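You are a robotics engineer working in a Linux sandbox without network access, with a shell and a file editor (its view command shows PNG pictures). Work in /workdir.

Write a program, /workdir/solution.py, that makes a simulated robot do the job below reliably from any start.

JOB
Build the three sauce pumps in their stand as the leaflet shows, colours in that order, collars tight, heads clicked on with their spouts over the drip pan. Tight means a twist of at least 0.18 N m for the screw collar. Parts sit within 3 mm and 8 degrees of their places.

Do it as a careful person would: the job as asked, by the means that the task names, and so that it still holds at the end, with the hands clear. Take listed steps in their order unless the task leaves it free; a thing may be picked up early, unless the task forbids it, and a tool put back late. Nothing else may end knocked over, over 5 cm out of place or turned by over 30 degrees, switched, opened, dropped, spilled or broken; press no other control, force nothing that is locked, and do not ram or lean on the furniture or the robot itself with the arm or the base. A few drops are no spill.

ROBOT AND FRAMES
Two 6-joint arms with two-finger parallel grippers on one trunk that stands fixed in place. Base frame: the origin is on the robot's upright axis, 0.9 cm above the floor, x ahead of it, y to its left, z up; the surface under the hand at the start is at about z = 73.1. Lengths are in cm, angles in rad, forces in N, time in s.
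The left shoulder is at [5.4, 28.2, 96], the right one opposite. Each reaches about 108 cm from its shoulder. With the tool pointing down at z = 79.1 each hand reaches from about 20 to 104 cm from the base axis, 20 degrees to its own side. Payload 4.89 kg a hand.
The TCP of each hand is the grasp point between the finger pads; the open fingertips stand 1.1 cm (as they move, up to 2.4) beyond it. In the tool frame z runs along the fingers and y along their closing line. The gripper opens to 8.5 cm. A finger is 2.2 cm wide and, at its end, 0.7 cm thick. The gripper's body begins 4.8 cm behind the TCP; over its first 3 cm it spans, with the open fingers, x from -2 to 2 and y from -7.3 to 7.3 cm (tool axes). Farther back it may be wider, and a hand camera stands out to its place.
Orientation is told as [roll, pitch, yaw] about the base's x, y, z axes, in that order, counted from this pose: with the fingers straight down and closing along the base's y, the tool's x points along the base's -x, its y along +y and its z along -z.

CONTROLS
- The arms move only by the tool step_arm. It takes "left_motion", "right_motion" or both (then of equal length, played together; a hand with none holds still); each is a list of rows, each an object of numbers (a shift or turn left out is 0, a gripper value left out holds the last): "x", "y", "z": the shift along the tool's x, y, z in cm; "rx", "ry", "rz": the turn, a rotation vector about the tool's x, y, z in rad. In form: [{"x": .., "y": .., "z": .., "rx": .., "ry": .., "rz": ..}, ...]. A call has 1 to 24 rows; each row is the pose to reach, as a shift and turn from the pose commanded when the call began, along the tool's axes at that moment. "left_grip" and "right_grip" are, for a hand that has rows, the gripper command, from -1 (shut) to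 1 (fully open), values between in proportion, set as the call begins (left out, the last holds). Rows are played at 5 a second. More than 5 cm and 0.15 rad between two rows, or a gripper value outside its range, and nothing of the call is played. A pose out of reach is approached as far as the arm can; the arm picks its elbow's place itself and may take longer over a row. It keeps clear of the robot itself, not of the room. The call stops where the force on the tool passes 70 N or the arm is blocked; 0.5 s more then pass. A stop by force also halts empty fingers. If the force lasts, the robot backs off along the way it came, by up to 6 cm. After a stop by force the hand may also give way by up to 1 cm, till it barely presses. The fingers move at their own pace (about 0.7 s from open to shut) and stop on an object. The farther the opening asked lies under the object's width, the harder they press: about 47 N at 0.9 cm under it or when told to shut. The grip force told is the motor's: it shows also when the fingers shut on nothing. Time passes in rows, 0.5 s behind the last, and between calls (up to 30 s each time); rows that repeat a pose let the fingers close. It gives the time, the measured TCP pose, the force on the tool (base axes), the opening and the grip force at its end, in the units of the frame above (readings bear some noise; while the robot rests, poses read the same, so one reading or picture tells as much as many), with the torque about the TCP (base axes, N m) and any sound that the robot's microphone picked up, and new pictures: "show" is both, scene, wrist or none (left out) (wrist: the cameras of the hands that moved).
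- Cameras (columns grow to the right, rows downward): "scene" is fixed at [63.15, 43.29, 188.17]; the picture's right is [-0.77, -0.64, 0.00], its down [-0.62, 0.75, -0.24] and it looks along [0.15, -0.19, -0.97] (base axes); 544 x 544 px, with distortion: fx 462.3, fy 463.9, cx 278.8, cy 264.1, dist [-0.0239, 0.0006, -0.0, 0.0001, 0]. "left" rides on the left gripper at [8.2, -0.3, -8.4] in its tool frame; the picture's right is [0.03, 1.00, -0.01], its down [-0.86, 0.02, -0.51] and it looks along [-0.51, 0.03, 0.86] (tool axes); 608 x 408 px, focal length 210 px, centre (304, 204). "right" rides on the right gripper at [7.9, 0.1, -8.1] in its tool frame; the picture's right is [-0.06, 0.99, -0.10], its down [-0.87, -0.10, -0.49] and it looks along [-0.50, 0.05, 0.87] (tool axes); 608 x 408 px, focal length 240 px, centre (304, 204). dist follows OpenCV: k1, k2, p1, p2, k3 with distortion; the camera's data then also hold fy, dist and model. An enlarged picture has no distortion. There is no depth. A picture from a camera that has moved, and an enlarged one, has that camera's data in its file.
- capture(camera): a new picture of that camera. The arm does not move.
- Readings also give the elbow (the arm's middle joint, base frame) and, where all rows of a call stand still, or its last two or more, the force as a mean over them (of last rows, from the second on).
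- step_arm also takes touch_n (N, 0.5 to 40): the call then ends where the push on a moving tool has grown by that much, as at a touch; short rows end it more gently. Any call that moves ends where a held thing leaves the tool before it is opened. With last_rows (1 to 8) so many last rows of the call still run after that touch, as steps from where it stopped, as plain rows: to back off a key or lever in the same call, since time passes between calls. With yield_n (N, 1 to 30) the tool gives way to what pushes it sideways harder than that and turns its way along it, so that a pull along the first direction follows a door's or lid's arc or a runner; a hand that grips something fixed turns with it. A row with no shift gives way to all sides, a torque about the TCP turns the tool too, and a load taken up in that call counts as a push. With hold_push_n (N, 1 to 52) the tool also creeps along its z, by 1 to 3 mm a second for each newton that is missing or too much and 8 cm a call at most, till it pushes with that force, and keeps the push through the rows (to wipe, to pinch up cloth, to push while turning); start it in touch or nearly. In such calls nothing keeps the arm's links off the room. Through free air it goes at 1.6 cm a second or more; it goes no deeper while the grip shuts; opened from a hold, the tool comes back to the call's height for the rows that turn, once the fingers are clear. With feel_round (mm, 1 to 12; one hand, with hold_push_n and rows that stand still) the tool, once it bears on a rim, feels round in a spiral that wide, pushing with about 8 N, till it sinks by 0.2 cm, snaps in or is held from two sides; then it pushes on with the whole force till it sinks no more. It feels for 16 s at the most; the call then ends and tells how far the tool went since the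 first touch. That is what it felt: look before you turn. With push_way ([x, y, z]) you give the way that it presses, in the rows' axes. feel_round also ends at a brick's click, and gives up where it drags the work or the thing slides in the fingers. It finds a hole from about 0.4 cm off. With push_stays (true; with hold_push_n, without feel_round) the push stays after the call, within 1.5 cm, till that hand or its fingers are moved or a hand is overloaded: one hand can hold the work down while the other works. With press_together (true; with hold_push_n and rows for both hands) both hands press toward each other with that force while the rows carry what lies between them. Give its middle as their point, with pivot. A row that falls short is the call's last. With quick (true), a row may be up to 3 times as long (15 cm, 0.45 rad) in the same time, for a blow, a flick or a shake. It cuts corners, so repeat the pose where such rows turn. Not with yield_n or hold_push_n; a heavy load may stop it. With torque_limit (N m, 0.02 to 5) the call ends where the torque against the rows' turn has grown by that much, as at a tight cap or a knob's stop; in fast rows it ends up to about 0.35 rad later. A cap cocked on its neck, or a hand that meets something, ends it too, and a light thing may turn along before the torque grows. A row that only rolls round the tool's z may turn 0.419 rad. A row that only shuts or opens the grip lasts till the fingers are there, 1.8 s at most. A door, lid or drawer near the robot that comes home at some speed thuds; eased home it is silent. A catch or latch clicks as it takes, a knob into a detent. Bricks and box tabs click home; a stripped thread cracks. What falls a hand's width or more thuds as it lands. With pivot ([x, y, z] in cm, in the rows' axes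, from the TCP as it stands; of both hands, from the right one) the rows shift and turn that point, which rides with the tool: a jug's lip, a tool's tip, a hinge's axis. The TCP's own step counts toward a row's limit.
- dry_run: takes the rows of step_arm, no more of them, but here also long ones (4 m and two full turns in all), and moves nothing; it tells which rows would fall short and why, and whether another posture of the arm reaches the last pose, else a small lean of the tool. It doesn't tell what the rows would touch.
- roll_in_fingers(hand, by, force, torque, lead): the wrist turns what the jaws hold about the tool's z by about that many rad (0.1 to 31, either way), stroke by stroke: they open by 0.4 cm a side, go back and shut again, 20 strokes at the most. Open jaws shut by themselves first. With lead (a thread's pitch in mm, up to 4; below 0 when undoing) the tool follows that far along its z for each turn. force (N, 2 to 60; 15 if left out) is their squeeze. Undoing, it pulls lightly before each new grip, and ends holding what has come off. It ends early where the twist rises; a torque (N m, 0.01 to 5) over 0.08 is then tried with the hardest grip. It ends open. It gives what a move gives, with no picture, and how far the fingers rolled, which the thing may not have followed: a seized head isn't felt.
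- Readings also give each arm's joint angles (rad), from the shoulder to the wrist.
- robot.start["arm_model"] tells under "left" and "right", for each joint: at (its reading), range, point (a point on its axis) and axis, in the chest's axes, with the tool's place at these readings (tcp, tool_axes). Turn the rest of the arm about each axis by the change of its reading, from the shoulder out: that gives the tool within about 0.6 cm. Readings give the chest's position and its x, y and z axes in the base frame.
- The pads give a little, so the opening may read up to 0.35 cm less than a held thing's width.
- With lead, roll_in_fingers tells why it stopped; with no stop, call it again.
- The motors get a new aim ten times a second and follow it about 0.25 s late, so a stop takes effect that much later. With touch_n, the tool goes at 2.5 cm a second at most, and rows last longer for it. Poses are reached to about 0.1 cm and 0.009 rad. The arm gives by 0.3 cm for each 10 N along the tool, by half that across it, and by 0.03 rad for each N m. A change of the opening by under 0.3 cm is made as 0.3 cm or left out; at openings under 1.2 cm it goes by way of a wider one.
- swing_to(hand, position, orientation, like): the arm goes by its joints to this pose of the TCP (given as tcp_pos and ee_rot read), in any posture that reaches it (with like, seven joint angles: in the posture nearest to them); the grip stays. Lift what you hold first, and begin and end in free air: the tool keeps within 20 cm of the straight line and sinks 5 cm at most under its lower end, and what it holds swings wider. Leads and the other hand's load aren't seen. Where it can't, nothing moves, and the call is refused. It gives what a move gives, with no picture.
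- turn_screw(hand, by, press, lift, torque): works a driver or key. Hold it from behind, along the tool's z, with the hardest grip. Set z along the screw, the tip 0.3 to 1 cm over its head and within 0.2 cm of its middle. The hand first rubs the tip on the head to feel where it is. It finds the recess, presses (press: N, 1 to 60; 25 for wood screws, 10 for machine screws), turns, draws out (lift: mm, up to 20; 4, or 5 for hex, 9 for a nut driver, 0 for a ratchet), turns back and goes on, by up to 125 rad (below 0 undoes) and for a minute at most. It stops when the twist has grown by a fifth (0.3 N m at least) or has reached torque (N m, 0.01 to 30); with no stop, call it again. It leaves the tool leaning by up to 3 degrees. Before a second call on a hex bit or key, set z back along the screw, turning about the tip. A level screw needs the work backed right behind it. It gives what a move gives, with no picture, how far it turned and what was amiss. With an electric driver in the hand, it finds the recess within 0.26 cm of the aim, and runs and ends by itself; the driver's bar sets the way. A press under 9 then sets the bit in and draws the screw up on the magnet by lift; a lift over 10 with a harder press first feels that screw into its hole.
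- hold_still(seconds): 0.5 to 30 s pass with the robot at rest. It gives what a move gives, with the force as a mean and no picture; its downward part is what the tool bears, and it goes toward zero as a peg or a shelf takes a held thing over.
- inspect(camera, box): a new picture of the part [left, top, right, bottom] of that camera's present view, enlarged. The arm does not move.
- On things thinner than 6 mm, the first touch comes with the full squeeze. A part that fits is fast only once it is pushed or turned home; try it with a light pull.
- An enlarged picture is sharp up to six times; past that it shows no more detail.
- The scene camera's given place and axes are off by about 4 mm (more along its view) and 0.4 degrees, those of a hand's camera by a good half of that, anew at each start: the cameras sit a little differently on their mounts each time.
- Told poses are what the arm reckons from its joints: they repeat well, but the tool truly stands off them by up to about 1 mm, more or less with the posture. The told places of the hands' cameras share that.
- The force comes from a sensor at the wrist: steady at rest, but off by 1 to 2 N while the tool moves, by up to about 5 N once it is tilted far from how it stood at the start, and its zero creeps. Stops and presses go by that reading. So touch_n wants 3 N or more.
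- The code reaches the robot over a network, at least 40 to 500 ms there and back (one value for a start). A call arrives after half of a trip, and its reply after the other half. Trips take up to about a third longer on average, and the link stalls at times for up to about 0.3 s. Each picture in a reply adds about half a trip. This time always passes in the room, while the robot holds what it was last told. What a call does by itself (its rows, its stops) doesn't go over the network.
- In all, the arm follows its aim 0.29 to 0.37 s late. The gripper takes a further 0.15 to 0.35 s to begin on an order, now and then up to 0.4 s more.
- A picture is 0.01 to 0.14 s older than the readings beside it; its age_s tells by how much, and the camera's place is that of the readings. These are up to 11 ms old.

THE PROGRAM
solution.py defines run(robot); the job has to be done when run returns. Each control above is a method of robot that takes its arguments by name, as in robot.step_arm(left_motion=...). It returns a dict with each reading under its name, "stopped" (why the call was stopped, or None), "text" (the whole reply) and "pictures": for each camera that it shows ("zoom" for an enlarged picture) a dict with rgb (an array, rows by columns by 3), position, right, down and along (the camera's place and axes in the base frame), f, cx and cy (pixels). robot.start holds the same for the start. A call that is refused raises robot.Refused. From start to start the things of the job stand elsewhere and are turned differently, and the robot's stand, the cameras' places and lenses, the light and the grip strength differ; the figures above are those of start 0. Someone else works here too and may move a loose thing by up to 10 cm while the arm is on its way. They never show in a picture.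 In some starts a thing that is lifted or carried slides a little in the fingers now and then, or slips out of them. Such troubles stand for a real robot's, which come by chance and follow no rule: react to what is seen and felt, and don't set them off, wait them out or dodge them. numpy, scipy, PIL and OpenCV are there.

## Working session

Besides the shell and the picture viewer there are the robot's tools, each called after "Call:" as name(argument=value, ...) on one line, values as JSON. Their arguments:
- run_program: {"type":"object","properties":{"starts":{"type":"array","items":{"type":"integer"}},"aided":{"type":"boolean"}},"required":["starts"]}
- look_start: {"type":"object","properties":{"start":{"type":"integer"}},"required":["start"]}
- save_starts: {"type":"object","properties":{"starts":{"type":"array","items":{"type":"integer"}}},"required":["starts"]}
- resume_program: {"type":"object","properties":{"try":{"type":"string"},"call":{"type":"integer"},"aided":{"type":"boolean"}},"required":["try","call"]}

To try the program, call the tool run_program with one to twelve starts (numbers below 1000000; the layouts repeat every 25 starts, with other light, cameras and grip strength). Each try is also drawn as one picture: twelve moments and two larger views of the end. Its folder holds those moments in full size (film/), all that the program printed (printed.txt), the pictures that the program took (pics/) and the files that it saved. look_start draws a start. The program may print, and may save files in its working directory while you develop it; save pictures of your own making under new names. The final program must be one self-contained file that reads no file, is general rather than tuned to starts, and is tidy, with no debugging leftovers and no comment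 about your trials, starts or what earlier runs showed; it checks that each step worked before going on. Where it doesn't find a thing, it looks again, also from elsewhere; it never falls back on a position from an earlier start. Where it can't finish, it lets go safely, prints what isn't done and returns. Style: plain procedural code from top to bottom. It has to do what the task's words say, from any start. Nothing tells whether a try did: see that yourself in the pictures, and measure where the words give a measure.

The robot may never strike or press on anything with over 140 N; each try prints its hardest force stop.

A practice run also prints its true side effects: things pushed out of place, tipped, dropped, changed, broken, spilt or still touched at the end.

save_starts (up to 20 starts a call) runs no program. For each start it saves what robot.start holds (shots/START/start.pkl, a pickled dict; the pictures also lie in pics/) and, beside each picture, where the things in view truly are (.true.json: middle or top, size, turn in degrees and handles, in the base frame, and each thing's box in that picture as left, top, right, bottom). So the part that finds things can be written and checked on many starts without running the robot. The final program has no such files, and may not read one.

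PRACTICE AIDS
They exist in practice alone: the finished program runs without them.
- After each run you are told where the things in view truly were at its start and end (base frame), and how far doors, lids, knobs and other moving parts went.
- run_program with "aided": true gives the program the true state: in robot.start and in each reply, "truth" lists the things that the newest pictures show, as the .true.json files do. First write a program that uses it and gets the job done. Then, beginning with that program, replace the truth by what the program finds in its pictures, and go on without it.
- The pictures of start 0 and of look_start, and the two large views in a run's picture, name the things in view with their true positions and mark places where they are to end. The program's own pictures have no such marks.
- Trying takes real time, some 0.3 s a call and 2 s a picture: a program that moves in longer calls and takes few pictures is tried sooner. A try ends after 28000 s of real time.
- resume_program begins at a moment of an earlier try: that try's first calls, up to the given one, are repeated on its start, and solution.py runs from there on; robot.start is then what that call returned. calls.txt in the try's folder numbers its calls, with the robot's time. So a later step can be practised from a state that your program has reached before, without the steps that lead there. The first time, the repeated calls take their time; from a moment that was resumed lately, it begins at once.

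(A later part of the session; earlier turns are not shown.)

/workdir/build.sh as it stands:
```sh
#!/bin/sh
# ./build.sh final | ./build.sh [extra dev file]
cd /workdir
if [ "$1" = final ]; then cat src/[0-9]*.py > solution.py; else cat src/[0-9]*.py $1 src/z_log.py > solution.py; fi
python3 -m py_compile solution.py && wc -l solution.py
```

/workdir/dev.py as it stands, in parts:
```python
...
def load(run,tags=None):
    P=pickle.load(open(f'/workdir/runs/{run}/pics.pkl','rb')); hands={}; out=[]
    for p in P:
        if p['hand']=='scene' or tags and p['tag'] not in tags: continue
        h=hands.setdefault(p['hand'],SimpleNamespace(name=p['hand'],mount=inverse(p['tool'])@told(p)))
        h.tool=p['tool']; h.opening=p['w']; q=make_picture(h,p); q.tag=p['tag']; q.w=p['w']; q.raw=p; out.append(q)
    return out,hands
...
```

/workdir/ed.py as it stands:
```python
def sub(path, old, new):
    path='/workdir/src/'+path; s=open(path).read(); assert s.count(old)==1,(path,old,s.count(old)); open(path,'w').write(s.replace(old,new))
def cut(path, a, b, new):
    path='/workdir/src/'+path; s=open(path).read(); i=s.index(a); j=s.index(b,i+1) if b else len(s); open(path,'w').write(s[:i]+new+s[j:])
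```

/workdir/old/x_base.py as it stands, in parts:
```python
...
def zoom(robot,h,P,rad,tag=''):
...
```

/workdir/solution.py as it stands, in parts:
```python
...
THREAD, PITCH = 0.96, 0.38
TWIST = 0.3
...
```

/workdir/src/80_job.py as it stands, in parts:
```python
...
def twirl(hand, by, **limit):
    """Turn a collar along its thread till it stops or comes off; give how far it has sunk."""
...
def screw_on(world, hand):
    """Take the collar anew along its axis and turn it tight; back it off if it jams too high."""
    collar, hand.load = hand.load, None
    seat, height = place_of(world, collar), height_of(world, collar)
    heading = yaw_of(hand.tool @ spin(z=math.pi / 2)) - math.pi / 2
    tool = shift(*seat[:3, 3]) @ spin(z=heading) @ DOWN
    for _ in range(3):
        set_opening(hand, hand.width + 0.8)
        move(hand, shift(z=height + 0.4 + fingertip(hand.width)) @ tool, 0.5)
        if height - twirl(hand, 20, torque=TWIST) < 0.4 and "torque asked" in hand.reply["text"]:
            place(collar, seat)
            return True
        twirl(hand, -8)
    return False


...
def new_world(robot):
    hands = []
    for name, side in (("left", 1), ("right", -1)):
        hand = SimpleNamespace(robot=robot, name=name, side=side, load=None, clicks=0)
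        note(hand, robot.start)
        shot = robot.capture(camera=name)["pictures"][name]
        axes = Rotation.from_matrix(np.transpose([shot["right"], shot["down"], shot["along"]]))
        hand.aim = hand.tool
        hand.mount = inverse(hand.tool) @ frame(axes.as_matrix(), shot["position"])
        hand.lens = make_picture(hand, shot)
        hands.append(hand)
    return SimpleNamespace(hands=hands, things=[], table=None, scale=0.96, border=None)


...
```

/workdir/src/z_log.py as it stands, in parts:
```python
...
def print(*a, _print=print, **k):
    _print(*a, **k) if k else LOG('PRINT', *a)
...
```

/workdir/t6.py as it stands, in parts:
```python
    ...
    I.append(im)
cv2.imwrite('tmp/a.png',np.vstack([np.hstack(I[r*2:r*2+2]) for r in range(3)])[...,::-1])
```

Call:
resume_program(try="028_start14", call=407)

```text
start 14: the program ran to its end; ended at 1520 s after 1 calls; force stops 0; side effects: none; picture: runs/033_start14/film.png
truly, at the start (base frame, cm): pump stand middle [92.4, 10.0, 76.3], turned 25.0 degrees; pump bottle middle [78.2, 55.0, 79.3], turned 34.0 degrees; pump barrel middle [102.0, 54.5, 74.8], turned -74.0 degrees; pump plunger middle [86.2, 45.0, 78.0], turned -105.0 degrees; name plate middle [89.9, -13.8, 76.5], turned -70.0 degrees; pump bottle middle [80.5, 31.8, 79.3], turned 84.0 degrees; pump barrel middle [95.0, 25.8, 74.8], turned -43.0 degrees; pump plunger middle [87.4, 39.8, 78.0], turned 36.0 degrees; name plate middle [86.7, -15.0, 76.5], turned -70.0 degrees; pump bottle middle [75.9, 39.3, 79.3], turned -5.0 degrees; pump barrel middle [79.3, 20.6, 74.8], turned -150.0 degrees; pump plunger middle [88.6, 34.5, 78.0], turned 160.0 degrees; name plate middle [83.6, -16.6, 76.5], turned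 -70.0 degrees; drip pan middle [72.6, 8.0, 74.8], turned -102.0 degrees; screw collar middle [72.6, -31.5, 75.3], turned -18.0 degrees; pump head middle [99.2, -14.7, 75.1], turned 29.0 degrees
truly, at the end (base frame, cm): pump stand middle [79.9, 12.0, 76.3], turned -90.0 degrees; pump bottle middle [83.4, 19.9, 80.1], turned 1.0 degrees; pump barrel middle [83.6, 4.2, 81.5], turned 7.0 degrees; pump plunger middle [83.4, 19.9, 87.3], turned -123.0 degrees; name plate middle [79.8, 19.9, 78.4], turned -90.0 degrees; pump bottle middle [83.5, 12.0, 80.1], turned 92.0 degrees; pump plunger middle [83.5, 12.1, 87.2], turned 7.0 degrees; name plate middle [79.9, 12.1, 78.4], turned -90.0 degrees; pump bottle middle [83.5, 4.2, 80.1], turned 0.0 degrees; pump plunger middle [83.6, 4.2, 87.2], turned 130.0 degrees; name plate middle [80.0, 4.2, 78.4], turned -90.0 degrees; drip pan middle [75.7, 12.0, 75.6], turned -90.0 degrees; screw collar middle [83.4, 19.9, 85.9], turned 82.0 degrees; pump head middle [99.2, -14.7, 75.1], turned 29.0 degrees; screw collar middle [82.3, -7.5, 75.3], turned -156.0 degrees; pump head middle [70.8, -13.2, 75.1], turned 23.0 degrees
None 1464.4 [83.51, 12.0, 88.22] [-0.003, -0.004, 0.002] [-0.2, 0.4, 0.5] 4.82
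the twist at the wrist rose to the torque asked for 1519.7 [83.48, 11.98, 87.58] : 11.31
strokes: 6
stopped: the twist at the wrist rose to the torque asked for
```

```bash
cd /workdir; cp old/final_v1.py solution.py
```

```text
(no output)
```

```bash
cd /workdir; cat > /tmp/e.py <<'EOF'
from ed import *
sub('80_job.py', '''        if height - twirl(hand, 20, torque=TWIST) < 0.4 and "torque asked" in hand.reply["text"]:
''', '''        sunk = twirl(hand, 20, torque=TWIST)
        if sunk > min(height, THREAD) - 0.4 and "torque asked" in hand.reply["text"]:
''')
EOF
PYTHONPATH=. python3 /tmp/e.py; ./build.sh final; cp solution.py old/final_v2.py; diff old/final_v1.py solution.py; grep -n -E "open\(|pickle|imwrite|LOG|truth|import " solution.py
```

```text
2171 solution.py
1921c1921,1922
<         if height - twirl(hand, 20, torque=TWIST) < 0.4 and "torque asked" in hand.reply["text"]:
---
>         sunk = twirl(hand, 20, torque=TWIST)
>         if sunk > min(height, THREAD) - 0.4 and "torque asked" in hand.reply["text"]:
9:import math
10:from functools import cache
11:from types import SimpleNamespace
13:import cv2
14:import numpy as np
15:from scipy.spatial import ConvexHull, cKDTree
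16:from scipy.spatial.transform import Rotation
```

Call:
run_program(starts=[19,20,21,22,23,24])

```text
start 19: the program ran to its end; ended at 1795 s after 508 calls; force stops 0; side effects: none; picture: runs/034_start19/film.png
truly, at the start (base frame, cm): pump stand middle [92.2, 18.8, 75.8], turned -93.0 degrees; pump bottle middle [75.9, 46.8, 78.7], turned 100.0 degrees; pump barrel middle [88.4, 38.3, 74.3], turned -157.0 degrees; pump plunger middle [91.3, 50.4, 77.5], turned -112.0 degrees; name plate middle [89.5, -14.1, 76.0], turned -118.0 degrees; pump bottle middle [80.1, 36.2, 78.7], turned -175.0 degrees; pump barrel middle [98.5, 66.7, 74.3], turned -148.0 degrees; pump plunger middle [92.2, 45.1, 77.5], turned 80.0 degrees; name plate middle [86.5, -12.5, 76.0], turned -118.0 degrees; pump bottle middle [78.4, 54.1, 78.7], turned -12.0 degrees; pump barrel middle [70.3, 38.4, 74.3], turned -93.0 degrees; pump plunger middle [93.0, 39.8, 77.5], turned -11.0 degrees; name plate middle [93.1, -14.6, 76.0], turned -119.0 degrees; drip pan middle [70.9, 20.0, 74.3], turned -108.0 degrees; screw collar middle [87.8, -3.0, 74.8], turned 153.0 degrees; pump head middle [71.3, -25.2, 74.6], turned -168.0 degrees
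truly, at the end (base frame, cm): pump stand middle [74.0, 14.0, 75.8], turned -90.0 degrees; pump bottle middle [77.6, 21.8, 79.5], turned 91.0 degrees; pump plunger middle [77.7, 6.1, 86.6], turned -147.0 degrees; name plate middle [74.0, 21.8, 77.9], turned -90.0 degrees; pump bottle middle [77.6, 14.0, 79.5], turned -179.0 degrees; name plate middle [74.0, 14.0, 77.9], turned -90.0 degrees; pump bottle middle [77.6, 6.2, 79.5], turned 0.0 degrees; pump plunger middle [77.7, 14.0, 86.6], turned -35.0 degrees; name plate middle [74.0, 6.2, 77.9], turned -90.0 degrees; drip pan middle [69.8, 13.9, 75.1], turned 90.0 degrees; screw collar middle [77.6, 21.8, 85.3], turned 25.0 degrees; pump head middle [74.6, 21.8, 90.4], turned -90.0 degrees; screw collar middle [77.6, 6.2, 85.2], turned -127.0 degrees; pump head middle [74.7, 14.1, 90.5], turned -90.0 degrees; screw collar middle [77.6, 14.0, 85.2], turned -42.0 degrees; pump head middle [74.7, 6.1, 90.4], turned -89.0 degrees
The three pumps are built.

start 20: the program ran to its end; ended at 1512 s after 470 calls; force stops 0; side effects: none; picture: runs/034_start20/film.png
truly, at the start (base frame, cm): pump stand middle [87.4, 28.2, 76.9], turned -166.0 degrees; pump bottle middle [98.8, 53.7, 79.9], turned 67.0 degrees; pump barrel middle [63.1, 30.4, 75.4], turned 109.0 degrees; pump plunger middle [82.1, 53.7, 78.6], turned 143.0 degrees; name plate middle [92.6, -17.7, 77.1], turned -87.0 degrees; pump bottle middle [62.2, 58.9, 79.9], turned 139.0 degrees; pump barrel middle [72.4, 37.8, 75.4], turned -176.0 degrees; pump plunger middle [80.7, 48.4, 78.6], turned -167.0 degrees; name plate middle [89.1, -17.9, 77.1], turned -87.0 degrees; pump bottle middle [68.7, 50.5, 79.9], turned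 -48.0 degrees; pump barrel middle [86.1, 63.1, 75.4], turned -119.0 degrees; pump plunger middle [79.2, 43.1, 78.6], turned -156.0 degrees; name plate middle [85.7, -18.5, 77.1], turned -88.0 degrees; drip pan middle [86.6, 15.4, 75.4], turned -164.0 degrees; screw collar middle [97.5, -5.0, 75.9], turned -22.0 degrees; pump head middle [68.3, 1.9, 75.7], turned 90.0 degrees
truly, at the end (base frame, cm): pump stand middle [78.0, 8.0, 76.9], turned -90.0 degrees; pump bottle middle [81.7, 15.9, 80.7], turned 89.0 degrees; pump plunger middle [81.7, 0.0, 88.0], turned 140.0 degrees; name plate middle [77.9, 15.9, 79.1], turned -90.0 degrees; pump bottle middle [81.6, 7.9, 80.7], turned 89.0 degrees; pump plunger middle [81.6, 7.9, 88.0], turned -167.0 degrees; name plate middle [78.0, 8.0, 79.1], turned -90.0 degrees; pump bottle middle [81.6, 0.0, 80.7], turned -90.0 degrees; pump plunger middle [81.7, 15.9, 88.0], turned -157.0 degrees; name plate middle [77.9, 0.0, 79.1], turned -90.0 degrees; drip pan middle [73.7, 8.0, 76.2], turned 90.0 degrees; screw collar middle [81.6, 0.0, 86.6], turned 173.0 degrees; pump head middle [78.6, 15.9, 91.8], turned -89.0 degrees; screw collar middle [81.6, 7.9, 86.6], turned -109.0 degrees; pump head middle [78.5, 7.9, 91.8], turned -90.0 degrees; screw collar middle [81.7, 15.9, 86.6], turned 166.0 degrees
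The three pumps are built.

start 21: the program ran to its end; ended at 1375 s after 426 calls; force stops 0; side effects: none; picture: runs/034_start21/film.png
truly, at the start (base frame, cm): pump stand middle [87.6, 22.0, 77.0], turned 177.0 degrees; pump bottle middle [108.6, 65.2, 79.9], turned 53.0 degrees; pump barrel middle [87.6, 73.6, 75.5], turned -26.0 degrees; pump plunger middle [85.7, 58.4, 78.6], turned 70.0 degrees; name plate middle [95.2, -12.6, 77.1], turned -88.0 degrees; pump bottle middle [66.3, 51.2, 79.9], turned 34.0 degrees; pump barrel middle [89.0, 62.7, 80.3], turned -144.0 degrees; pump plunger middle [85.9, 53.1, 78.6], turned 161.0 degrees; name plate middle [91.9, -12.7, 77.1], turned -88.0 degrees; pump bottle middle [80.2, 36.1, 79.9], turned -17.0 degrees; pump barrel middle [98.5, 42.9, 75.5], turned 160.0 degrees; pump plunger middle [86.1, 47.9, 78.6], turned -31.0 degrees; name plate middle [88.6, -12.8, 77.1], turned -88.0 degrees; drip pan middle [68.8, 27.2, 75.5], turned -102.0 degrees; screw collar middle [81.2, -26.1, 76.0], turned 73.0 degrees; pump head middle [63.8, -14.6, 75.9], turned -22.0 degrees
truly, at the end (base frame, cm): pump stand middle [87.6, 22.0, 77.0], turned 177.0 degrees; pump bottle middle [108.6, 65.2, 79.9], turned 53.0 degrees; pump barrel middle [87.6, 73.6, 75.5], turned -26.0 degrees; pump plunger middle [85.7, 58.4, 78.6], turned 70.0 degrees; name plate middle [95.2, -12.6, 77.1], turned -88.0 degrees; pump bottle middle [66.3, 51.2, 79.9], turned 34.0 degrees; pump barrel middle [89.0, 62.7, 80.3], turned -144.0 degrees; pump plunger middle [85.9, 53.1, 78.6], turned 161.0 degrees; name plate middle [91.9, -12.7, 77.1], turned -88.0 degrees; pump bottle middle [80.2, 36.1, 79.9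], turned -17.0 degrees; pump barrel middle [98.5, 42.9, 75.5], turned 160.0 degrees; pump plunger middle [86.1, 47.9, 78.6], turned -31.0 degrees; name plate middle [88.6, -12.8, 77.1], turned -88.0 degrees; drip pan middle [68.8, 27.2, 75.5], turned -102.0 degrees; screw collar middle [81.2, -26.1, 76.0], turned 73.0 degrees; pump head middle [63.8, -14.6, 75.9], turned -22.0 degrees
a barrel was not found
a barrel was not found
a barrel was not found
Not done: finding the parts; setting up the stand; the step with the plate; the step with the pan; the step with the bottle; the step with the barrel; the step with the plunger; the step with the collar; the step with the head; the last check; clearing the hands

start 22: the program ran to its end; ended at 1008 s after 345 calls; force stops 0; side effects: none; picture: runs/034_start22/film.png
truly, at the start (base frame, cm): pump stand middle [92.7, 20.1, 75.8], turned 91.0 degrees; pump bottle middle [72.1, 57.8, 78.8], turned 54.0 degrees; pump barrel middle [71.2, 46.3, 74.3], turned -74.0 degrees; pump plunger middle [87.5, 56.9, 77.5], turned 69.0 degrees; name plate middle [100.1, -19.9, 76.0], turned -108.0 degrees; pump bottle middle [114.1, 40.7, 78.8], turned -59.0 degrees; pump barrel middle [80.9, 46.3, 74.3], turned -1.0 degrees; pump plunger middle [88.2, 51.5, 77.5], turned 154.0 degrees; name plate middle [96.8, -18.8, 76.0], turned -108.0 degrees; pump bottle middle [65.3, 36.3, 78.8], turned 1.0 degrees; pump barrel middle [78.1, 25.4, 74.3], turned 21.0 degrees; pump plunger middle [88.9, 46.1, 77.5], turned 99.0 degrees; name plate middle [93.5, -17.6, 76.0], turned -107.0 degrees; drip pan middle [70.8, 20.1, 74.3], turned -93.0 degrees; screw collar middle [63.7, 12.9, 74.8], turned -37.0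 degrees; pump head middle [82.9, -11.6, 74.6], turned -91.0 degrees
truly, at the end (base frame, cm): pump stand middle [79.8, 18.0, 75.8], turned -90.0 degrees; pump bottle middle [83.5, 26.0, 79.6], turned 0.0 degrees; pump barrel middle [71.2, 46.3, 74.3], turned -74.0 degrees; pump plunger middle [87.5, 56.9, 77.5], turned 69.0 degrees; name plate middle [79.9, 26.0, 78.0], turned -90.0 degrees; pump bottle middle [121.5, 37.6, 76.8], turned -109.0 degrees; pump barrel middle [80.9, 46.3, 74.3], turned -1.0 degrees; pump plunger middle [88.2, 51.5, 77.5], turned 154.0 degrees; name plate middle [79.8, 18.0, 78.0], turned -90.0 degrees; pump bottle middle [83.5, 10.0, 79.6], turned 0.0 degrees; pump barrel middle [77.9, 36.0, 74.3], turned 93.0 degrees; pump plunger middle [88.9, 46.1, 77.5], turned 99.0 degrees; name plate middle [79.8, 10.1, 78.0], turned -91.0 degrees; drip pan middle [75.4, 18.1, 75.1], turned -90.0 degrees; screw collar middle [63.7, 12.9, 74.8], turned -37.0 degrees; pump head middle [82.9, -11.6, 74.6], turned -91.0 degrees
the barrel slipped out of the fingers; trying again
the bottle slipped out of the fingers; trying again
the bottle can't be reached
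a bottle is not home; trying again
the bottle can't be reached
a bottle is not home; trying again
the bottle can't be reached
Not done: the step with the bottle; the step with the barrel; the step with the plunger; the step with the collar; the step with the head; the last check; clearing the hands

start 23: the program ran to its end; ended at 1735 s after 503 calls; force stops 0; side effects: none; picture: runs/034_start23/film.png
truly, at the start (base frame, cm): pump stand middle [81.4, 1.0, 77.0], turned -79.0 degrees; pump bottle middle [71.6, 38.5, 79.9], turned 1.0 degrees; pump barrel middle [73.3, 30.5, 75.5], turned 111.0 degrees; pump plunger middle [82.3, 46.4, 78.7], turned -147.0 degrees; name plate middle [79.9, -28.8, 77.2], turned -113.0 degrees; pump bottle middle [62.3, 46.5, 79.9], turned 7.0 degrees; pump barrel middle [97.3, -2.2, 75.5], turned -16.0 degrees; pump plunger middle [83.4, 41.1, 78.7], turned 94.0 degrees; name plate middle [83.0, -29.9, 77.2], turned -113.0 degrees; pump bottle middle [61.6, 34.9, 79.9], turned -8.0 degrees; pump barrel middle [87.3, 23.6, 76.5], turned 101.0 degrees; pump plunger middle [84.5, 35.8, 78.7], turned -43.0 degrees; name plate middle [76.9, -26.8, 77.2], turned -113.0 degrees; drip pan middle [73.0, 22.2, 75.5], turned 177.0 degrees; screw collar middle [67.2, -6.9, 76.0], turned 9.0 degrees; pump head middle [104.0, -35.2, 75.8], turned 46.0 degrees
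truly, at the end (base frame, cm): pump stand middle [74.0, -2.1, 77.0], turned -90.0 degrees; pump bottle middle [77.5, 5.7, 80.7], turned 1.0 degrees; name plate middle [73.9, 5.7, 79.1], turned -90.0 degrees; pump bottle middle [77.5, -2.1, 80.7], turned -2.0 degrees; pump plunger middle [77.5, -2.1, 87.9], turned 63.0 degrees; name plate middle [73.9, -2.1, 79.1], turned -90.0 degrees; pump bottle middle [77.6, -9.9, 80.7], turned -89.0 degrees; pump plunger middle [77.6, -9.9, 87.9], turned -90.0 degrees; name plate middle [73.9, -9.9, 79.1], turned -90.0 degrees; drip pan middle [69.6, -2.1, 76.3], turned 90.0 degrees; screw collar middle [77.5, -2.1, 86.5], turned -27.0 degrees; pump head middle [74.5, 5.7, 91.6], turned -90.0 degrees; screw collar middle [77.6, -9.9, 86.5], turned 68.0 degrees; pump head middle [74.5, -2.1, 91.7], turned -91.0 degrees; screw collar middle [77.5, 5.7, 86.5], turned -88.0 degrees; pump head middle [74.6, -9.9, 91.7], turned -90.0 degrees
the barrel is not where it was seen; trying again
The three pumps are built.

start 24: the program ran to its end; ended at 1469 s after 514 calls; force stops 0; side effects: none; picture: runs/034_start24/film.png
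truly, at the start (base frame, cm): pump stand middle [91.4, 18.1, 75.6], turned -94.0 degrees; pump bottle middle [91.9, 64.1, 78.5], turned 54.0 degrees; pump barrel middle [94.9, 35.2, 74.1], turned 93.0 degrees; pump plunger middle [91.2, 54.7, 77.2], turned -176.0 degrees; name plate middle [89.6, -17.6, 75.8], turned -90.0 degrees; pump bottle middle [77.0, 43.9, 78.5], turned -99.0 degrees; pump barrel middle [68.8, 24.2, 74.1], turned 14.0 degrees; pump plunger middle [90.9, 49.4, 77.2], turned 165.0 degrees; name plate middle [92.9, -17.0, 75.8], turned -90.0 degrees; pump bottle middle [83.3, 39.3, 78.5], turned -101.0 degrees; pump barrel middle [91.8, 40.5, 78.5], turned -110.0 degrees; pump plunger middle [90.5, 44.1, 77.2], turned -81.0 degrees; name plate middle [86.2, -15.4, 75.8], turned -92.0 degrees; drip pan middle [77.9, 21.4, 74.1], turned -86.0 degrees; screw collar middle [69.5, 10.4, 74.6], turned -133.0 degrees; pump head middle [71.1, -17.7, 74.5], turned 27.0 degrees
truly, at the end (base frame, cm): pump stand middle [91.4, 18.1, 75.6], turned -94.0 degrees; pump bottle middle [91.9, 64.1, 78.5], turned 54.0 degrees; pump barrel middle [94.9, 35.2, 74.1], turned 93.0 degrees; pump plunger middle [91.2, 54.7, 77.2], turned -176.0 degrees; name plate middle [89.6, -17.6, 75.8], turned -90.0 degrees; pump bottle middle [77.0, 43.9, 78.5], turned -99.0 degrees; pump barrel middle [68.8, 24.2, 74.1], turned 14.0 degrees; pump plunger middle [90.9, 49.4, 77.2], turned 165.0 degrees; name plate middle [92.9, -17.0, 75.8], turned -90.0 degrees; pump bottle middle [83.3, 39.3, 78.5], turned -101.0 degrees; pump barrel middle [91.8, 40.5, 78.5], turned -110.0 degrees; pump plunger middle [90.5, 44.1, 77.2], turned -81.0 degrees; name plate middle [86.2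, -15.4, 75.8], turned -92.0 degrees; drip pan middle [77.9, 21.4, 74.1], turned -86.0 degrees; screw collar middle [69.5, 10.4, 74.6], turned -133.0 degrees; pump head middle [71.1, -17.7, 74.5], turned 27.0 degrees
the name plates were not found
a barrel was not found
the name plates were not found
Not done: finding the parts; setting up the stand; the step with the plate; the step with the pan; the step with the bottle; the step with the barrel; the step with the plunger; the step with the collar; the step with the head; the last check; clearing the hands
```

```bash
cd /workdir
cat > near.py <<'EOF'
import sys, glob, json, cv2, numpy as np
# near.py run x y z radius n [first last]: crops of pictures that show a point, from varied sides
d=sys.argv[1]; P=np.array(list(map(float,sys.argv[2:5]))); R=float(sys.argv[5]); n=int(sys.argv[6])
lo,hi=(int(sys.argv[7]),int(sys.argv[8])) if len(sys.argv)>7 else (0,9999)
c=[]
for j in sorted(glob.glob(d+'/pics/*.json')):
    if 'true' in j or 'scene' in j: continue
    k=int(j.split('/')[-1].split('_')[0])
    if not lo<=k<=hi: continue
    J=json.load(open(j)); v=P-J['position']; z=v@J['along']
    if z<5: continue
    u=J['cx']+J['f']*(v@J['right'])/z; w=J['cy']+J['f']*(v@J['down'])/z; r=J['f']*R/z
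    if r*.7<u<608-r*.7 and r*.6<w<340-r*.4: c.append((r,j,u,w,v/np.linalg.norm(v),k))
out=[];ch=[]
for _ in range(n):
    if not c: break
    b=max(c,key=lambda a:a[0]*min([1]+[np.linalg.norm(a[4]-o)*2 for o in ch])); ch.append(b[4]); c=[a for a in c if a is not b]
    im=cv2.imread(b[1][:-5]+'.png'); s=170/b[0]
    im=cv2.warpAffine(im,np.float32([[s,0,170-s*b[2]],[0,s,170-s*b[3]]]),(340,340),flags=cv2.INTER_CUBIC); cv2.putText(im,str(b[5]),(4,16),0,.5,(0,255,0),1); out.append(im)
cv2.imwrite('tmp/a.png',np.hstack(out))
EOF
python3 near.py runs/034_start21 89 62.7 80.3 11 4; cp tmp/a.png tmp/a1.png; python3 near.py runs/034_start24 91.8 40.5 78.5 11 4; cp tmp/a.png tmp/a2.png; python3 near.py runs/034_start23 87.3 23.6 76.5 11 4 0 90; cp tmp/a.png tmp/a3.png; python3 -c "
import cv2,numpy as np
cv2.imwrite('tmp/a.png',np.vstack([cv2.imread(f'tmp/a{k}.png') for k in (1,2,3)]))"
```

```text
(no output)
```

View /workdir/tmp/a.png

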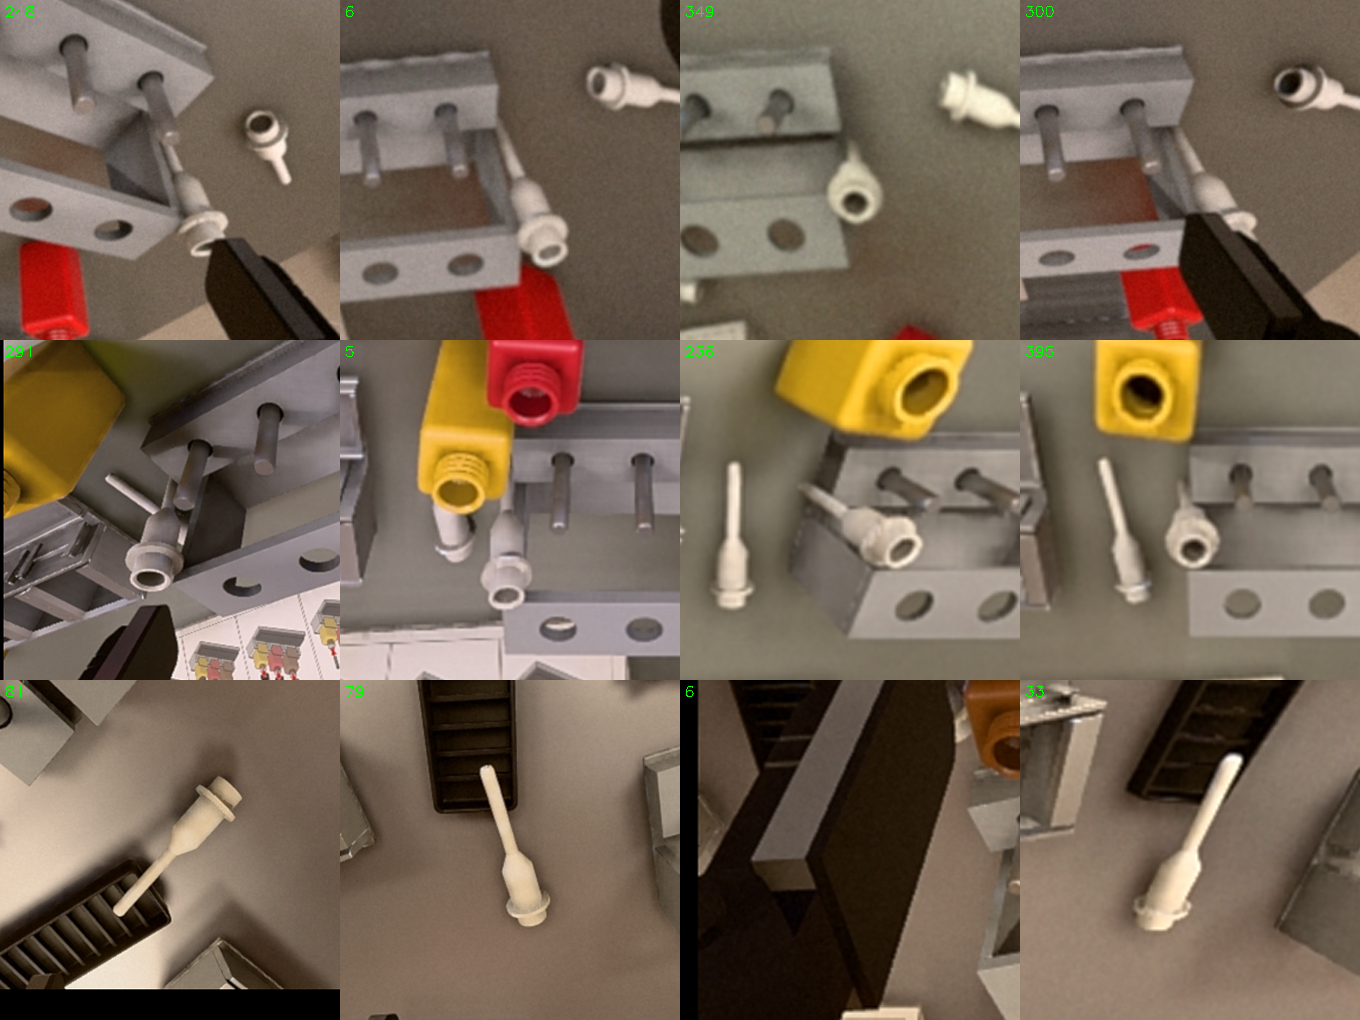

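```bash
cd /workdir; cat src/45_search.py
```

```text
# ----------------------------------------------------------------------------
# Vision: search the table for a kind of thing
# ----------------------------------------------------------------------------

BENCH = (54.0, 120.0, -48.0, 92.0)


def bare(picture, things):
    """The free part of a picture that none of these things covers."""
    mask = picture.free.copy()
    for thing in things:
        for corners in thing.shape.solids:
            seen = apply(inverse(camera_of(picture)) @ thing.pose, corners)
            if seen[:, 2].min() > 1:
                blot(mask, pixels_of(picture, seen))
    return mask


def grain_of(world, picture, unexplained):
    """For each pixel, the strength and the (doubled) way of the unexplained edges near it."""
    x, y = picture.slopes
    tensor = np.dstack([(x * x + y * y).sum(2), (y * y - x * x).sum(2), -2 * (x * y).sum(2)])
    unexplained = cv2.erode(unexplained, np.ones((5, 5)))
    tensor *= unexplained[..., None] / np.sqrt(tensor[..., :1] + 16)
    height = camera_of(picture)[2, 3] - world.table
    tensor = cv2.GaussianBlur(tensor, (0, 0), 0.28 * picture.f / height)
    return np.dstack([tensor / (tensor[..., :1] + 2.5), unexplained])


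def hint_of(world, picture, grain, tint):
    """For each pixel: is it of this tint and near an edge, and does it stand out of the table?"""
    per_cm = picture.f / (camera_of(picture)[2, 3] - world.table)
    narrow, wide = (2 * round(radius * per_cm) + 1 for radius in (0.4, 2.0))
    spot, ground = (cv2.medianBlur(picture.rgb, size) + np.float32(20) for size in (narrow, wide))
    fitting = (cv2.blur(tinted(picture.colours, tint), (3, 3)) * grain[..., 3]
               * ramp(cv2.dilate(grain[..., 0], np.ones((wide, wide))), 0.3, 0.6))
    standing_out = ramp(np.abs(spot / ground - 1).max(axis=2), 0.03, 0.2)
    return np.dstack([fitting, fitting * standing_out, grain[..., 3]])


def sketch(shape, azimuth, elevation, count=40):
    """A few edge points, and points a step along their edges, as seen from a direction."""
    index, rim = outline(shape, shape.middle + (spin(z=azimuth) @ spin(y=-elevation))[:3, 0] * 45)
    sums = np.cumsum(np.linalg.norm(shape.way[index], axis=1) * np.where(rim, 1, 0.5))
    index = index[np.searchsorted(sums, (np.arange(count) + 0.5) / count * sums[-1])]
    return np.concatenate([shape.at[index], shape.at[index] + 0.1 * unit(shape.way[index])])


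def sightings(picture, points):
    """The pixels of points, and how much the picture counts for each."""
    seen = apply(inverse(camera_of(picture)), points)
    pixels = pixels_of(picture, seen)
    return pixels, sample(picture.free, pixels) * ramp(np.linalg.norm(seen, axis=-1), 72, 40)


def edge_scores(shape, poses, picture, grain, sketches):
    """For many poses of a shape: the share of its edges that is found, and that is in view."""
    poses = (inverse(camera_of(picture)) @ poses).astype(np.float32)
    eyes = unit(-np.einsum("ni,nij->nj", poses[:, :3, 3], poses[:, :3, :3]) - shape.middle)
    sides = np.column_stack([np.arctan2(eyes[:, 1], eyes[:, 0]), np.arcsin(eyes[:, 2])])
    sides, which = np.unique((sides / 0.3).round() @ (1, 1j), return_inverse=True)
    for side in set(sides) - set(sketches):
        sketches[side] = sketch(shape, 0.3 * side.real, 0.3 * side.imag).astype(np.float32)
    points = np.array([sketches[side] for side in sides])[which]
    pixels, ahead = np.split(pixels_of(
        picture, points @ poses[:, :3, :3].transpose(0, 2, 1) + poses[:, None, :3, 3]), 2, axis=1)
    x, y = np.moveaxis(ahead - pixels, -1, 0)
    found = sample(grain, pixels)
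    agreeing = found[..., 1] * (x * x - y * y) + found[..., 2] * 2 * x * y
    agreeing /= x * x + y * y + 1e-6
    return np.array([(agreeing * found[..., 3]).mean(axis=1), found[..., 3].mean(axis=1)])


def candidates(world, kind, pictures, area, count):
    """The poses on the table at which a kind of thing fits the pictures best."""
    thing = new_thing(world, kind, None)
    shape, size, alike = thing.shape, thing.shape.size, KINDS[kind][2]
    spacing = 1.0 if size > 9 else 0.6
    spots = np.stack(np.meshgrid(np.arange(*area[:2], spacing), np.arange(*area[2:], spacing), 0),
                     axis=-1)[:, :, 0]
    grains = [grain_of(world, picture, bare(picture, world.things)) for picture in pictures]
    hints = [hint_of(world, *pair, thing.tint) for pair in zip(pictures, grains)]
    sketches, poses, scores = {}, [], []
    for rest in rests_of(world, thing):
        middles = spots + apply(rest, shape.middle)
        pixels, weights = zip(*(sightings(picture, middles) for picture in pictures))
        weights = weights / (np.sum(weights, axis=0) + 0.3)
        hint = sum(sample(*pair) * share[..., None] for *pair, share in zip(hints, pixels, weights))
        hint /= hint[..., 2:] + 0.1
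        likely = hint[..., 0] > 0.35
        order = alike if abs(rest[2, 2]) > 0.999 else 1
        yaws = math.ceil(math.tau * size / (1.4 * spacing * order)) if order else 1
        for yaw in np.arange(yaws) * math.tau / (yaws * max(order, 1)):
            batch = np.tile(spin(z=yaw) @ rest, (likely.sum(), 1, 1))
            batch[:, :3, 3] += spots[likely]
            shares = np.zeros((2, len(batch)))
            for picture, grain, weight in zip(pictures, grains, weights[:, likely]):
                used = weight > 0.05
                if used.any():
                    shares[:, used] += weight[used] * edge_scores(shape, batch[used], picture,
                                                                  grain, sketches)
            score = shares[0] / (shares[1] + 0.15) + 0.25 * (size < 9) * hint[likely, 1]
            best = np.argsort(-score)[:400]
            poses.append(batch[best])
            scores.append(score[best])
    poses, scores = np.concatenate(poses), np.concatenate(scores)
    marks = poses[:, :3] @ np.transpose(
        [[*shape.middle, 1], [0, 0, 0, 1], [0, 3 * (alike == 1), 0, 1]])
    chosen = []
    while len(chosen) < count and len(scores) and scores.max() > 0.2:
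        best = scores.argmax()
        chosen.append(poses[best])
        scores[np.linalg.norm(marks - marks[best], axis=1).max(axis=1) < 2.2] = 0
    return chosen


def strangeness(world, picture, tint):
    """The edges that no known thing explains, and the pixels of a tint that none explains."""
    unexplained, explained = picture.free.copy(), 0 * picture.free
    for thing in world.things:
        for pixel in edges_in_view(thing, picture, world.things).pixels:
            cv2.circle(unexplained, pixel.round().astype(int), 1, 0, -1)
        if thing.tint == tint:
            explained = np.maximum(explained, 1 - bare(picture, [thing]))
    grain = grain_of(world, picture, unexplained)
    hint = hint_of(world, picture, np.dstack([grain[..., :3], picture.free]), tint)
    return grain, hint[..., int(tint == "grey")] * (1 - 0.8 * explained)


def tumbled(world, thing, pictures, area, seeds):
    """The poses, at any height and slant, at which a thing fits the pictures best.

    Random poses, some of them near the seeds, are scored, and the best are varied by less and less.
    """
    shape, random, sketches = thing.shape, np.random.default_rng(0), {}
    centre, probes = shape.skin.mean(axis=0), random.choice(shape.skin, 24, replace=False)
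    radii = np.sqrt(shape.skin.var(axis=0).sum() - shape.skin.var(axis=0))
    grains, hints = zip(*(strangeness(world, picture, thing.tint) for picture in pictures))

    def rate(poses):
        points = probes @ poses[:, :3, :3].transpose(0, 2, 1) + poses[:, None, :3, 3]
        scores = -ramp(points[..., 2].min(axis=1), world.table - 0.2, world.table - 2)
        for picture, grain, hint in zip(pictures, grains, hints):
            found, shown = edge_scores(shape, poses, picture, grain, sketches)
            inside = sample(hint, sightings(picture, points)[0]).mean(axis=1)
            scores += (found / (shown + 0.3) + 0.6 * inside) / len(pictures)
        return scores

    spots = random.uniform((*area[::2], 0), (*area[1::2], 16), (999, 999, 3)) + world.table * UP
    odds = np.prod([sample(hint, sightings(picture, spots)[0]) + 0.02
                    for picture, hint in zip(pictures, hints)], axis=0, dtype=float).ravel()
    spots = random.choice(spots.reshape(-1, 3), 120000, p=odds / odds.sum())
    axes = Rotation.random(len(spots), random).as_matrix()
    if seeds:
        near = random.choice(seeds, 30000)
        slants = random.normal(0, 0.35, (len(near), 3)) * random.random((len(near), 1))
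        spots[:len(near)] = near[:, :3] @ (*centre, 1) + random.normal(0, 2, (len(near), 3))
        axes[:len(near)] = Rotation.from_rotvec(slants).as_matrix() @ near[:, :3, :3]
    for spread in (0.8, 0.6, 0.4, 0.3, 0.2, 0.12, 0):
        poses = np.tile(np.eye(4), (len(spots), 1, 1))
        poses[:, :3, :3], poses[:, :3, 3] = axes, spots - axes @ centre
        order = np.argsort(-np.concatenate([rate(some) for some in np.array_split(poses, 20)]))
        cells = np.column_stack([spots / 3, axes[:, :, 2] * 2]).round()[order]
        best = order[np.sort(np.unique(cells, axis=0, return_index=True)[1])]
        best = best[:20 + round(800 * spread)]
        kept = np.repeat(best, 60)
        noise = random.normal(0, spread, (2, len(kept), 3))
        noise[:, ::60] = 0
        spots = spots[kept] + noise[0]
        axes = axes[kept] @ Rotation.from_rotvec(noise[1] * 0.8 / radii).as_matrix()
    return list(poses[best])


def colours_inside(thing, picture, others):
    """The colours of the picture where it shows the thing."""
    eye = camera_of(picture)[:3, 3]
    skin = thing.shape.skin[::1 + len(thing.shape.skin) // 150]
    points = apply(thing.pose, skin + 0.2 * unit(thing.shape.middle - skin))
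    pixels, weights = sightings(picture, points[None])
    shown = weights[0] > 0.05
    for other in others:
        if other is not thing and length(middle_of(other) - middle_of(thing)) < 25:
            into = inverse(other.pose)
            shown &= ~crossings(other.shape, apply(into, points), apply(into, eye))[0]
    return sample(picture.colours, pixels)[0][shown]


def colours_of(world, thing, pictures):
    return np.concatenate([colours_inside(thing, picture, world.things) for picture in pictures])


def hue_of(colours):
    """The hue of the vivid ones among colours: about 0 for red and 1 for yellow."""
    red, green, blue = colours[tinted(colours, "vivid") > 0.5].T
    return float(np.median((green - blue) / (red - blue))) if len(red) > 4 else math.nan


def colouring(world, thing, pictures):
    """How well the colours agree where the pictures should show a thing, 0 to 1."""
    if thing.kind == "plunger" and thing.pose[2, 2] < 0.95:
        return colouring(among(world, without(world.things, thing)),
                         new_thing(world, "seal", thing.pose), pictures)
    colours = colours_of(world, thing, pictures)
    if thing.hue is not None and not abs(hue_of(colours) - thing.hue) < 0.22:
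        return 0.0
    return float(ramp(tinted(colours, thing.tint).sum() / (len(colours) + 50), 0.0, 0.45))


def match(world, thing, pictures, **freedom):
    """Fit a thing; tell how well its edges and its colours agree with the pictures, 0 to 1."""
    return fit(thing, pictures, world.things, **freedom) * colouring(world, thing, pictures)


def depths_in(thing, other):
    """How deep each point of a thing's skin lies in another thing; negative outside."""
    points = apply(inverse(other.pose) @ thing.pose, thing.shape.skin[::3])
    return -np.min([depth_outside(planes, points) for planes in other.shape.planes], axis=0)


def overlaps(world, thing):
    """Whether a thing would be where another one is that it neither holds nor can shove off."""
    for other in without(world.things, *family(thing)):
        near = length(middle_of(other) - middle_of(thing)) < thing.shape.size + other.shape.size
        nested = (other.pump is not None and other.kind != thing.kind and thing.pose[2, 2] > 0.98
                  and length(other.pose[:2, 3] - thing.pose[:2, 3]) < 0.8)
        shoved = thing.kind in ("pan", "bottle") and other.kind in ("barrel", "collar", "head")
        if near and not nested and not shoved and ((depths_in(thing, other) > -0.15).mean() > 0.4
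                                                   or depths_in(other, thing).max() > 0.6):
            return True
        if other.kind == "leaflet":
            x, y, z = apply(inverse(other.pose @ SHEET) @ thing.pose, thing.shape.skin).T
            if ((np.abs(x) < 22) & (z < np.where(y > 2.5, 1, 0))).mean() > 0.3:
                return True
    return False


def search(world, kind, pictures, count=1, area=BENCH, hue=None):
    """Add up to count things of a kind to the world; also give the places that leave doubt."""
    trials = [new_thing(world, kind, pose, hue)
              for pose in candidates(world, kind, pictures, area, 12 + 3 * count)]
    own_size = {"growth": 0.1, "doubt": 1.5} if kind == "leaflet" else {}
    rated = [(match(world, thing, pictures, leeway=LOOSE, **own_size), thing) for thing in trials]
    found, hunches = [], []
    for share, thing in sorted(rated, key=lambda pair: -pair[0] - 0.04 * pair[1].pose[2, 2]):
        if len(found) == count or overlaps(world, thing):
            continue
        if share > (0.4 if thing.shape.size > 9 else 0.5):
            settle(world, thing)
            found.append(thing)
            world.things.append(thing)
        elif share > 0.25 and all(length(middle_of(thing) - point) > 8 for point in hunches):
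            hunches.append(middle_of(thing))
    return found, hunches[:4]


def by_hue(hues):
    """The names of three hues, of which one is each sauce's; None if they are too alike."""
    if np.diff(np.sort(hues)).min() > 0.08:
        return [("red", "brown", "yellow")[rank] for rank in np.argsort(np.argsort(hues))]
    return None
```

```bash
cd /workdir; python3 - <<'EOF'
import glob, json, numpy as np
P=np.array([114.1,40.7,80])
for j in sorted(glob.glob('runs/034_start22/pics/*zoom.json')):
    J=json.load(open(j)); k=int(j.split('/')[-1].split('_')[0])
    if 230<k<330: print(k, np.round(J['position']), end='; ')
EOF
python3 near.py runs/034_start24 89.6 -17 75.8 8 4
```

```text
236 [ 72.   4. 103.]; 238 [ 66.  26. 103.]; 240 [ 81. -16.  92.]; 255 [62. 10. 99.]; 257 [83.  4. 99.]; 261 [68. 51. 97.]; 267 [75. 26. 99.]; 269 [75. 26. 99.]; 277 [96. 40. 85.]; 286 [ 86.  38. 101.]; 288 [103.  36. 108.]; 292 [ 96.  57. 101.]; 294 [107.  46.  95.]; 297 [107.  30.  96.]; 300 [107.  46.  95.]; 304 [57. 36. 97.]; 310 [75. 10. 99.]; 317 [ 70.  10. 108.]; 319 [ 83.  34. 108.]; 322 [ 59.  18. 101.]; 324 [ 91.  25. 106.]; 327 [ 74.   7. 106.]; 329 [72. 23. 96.]; 
```

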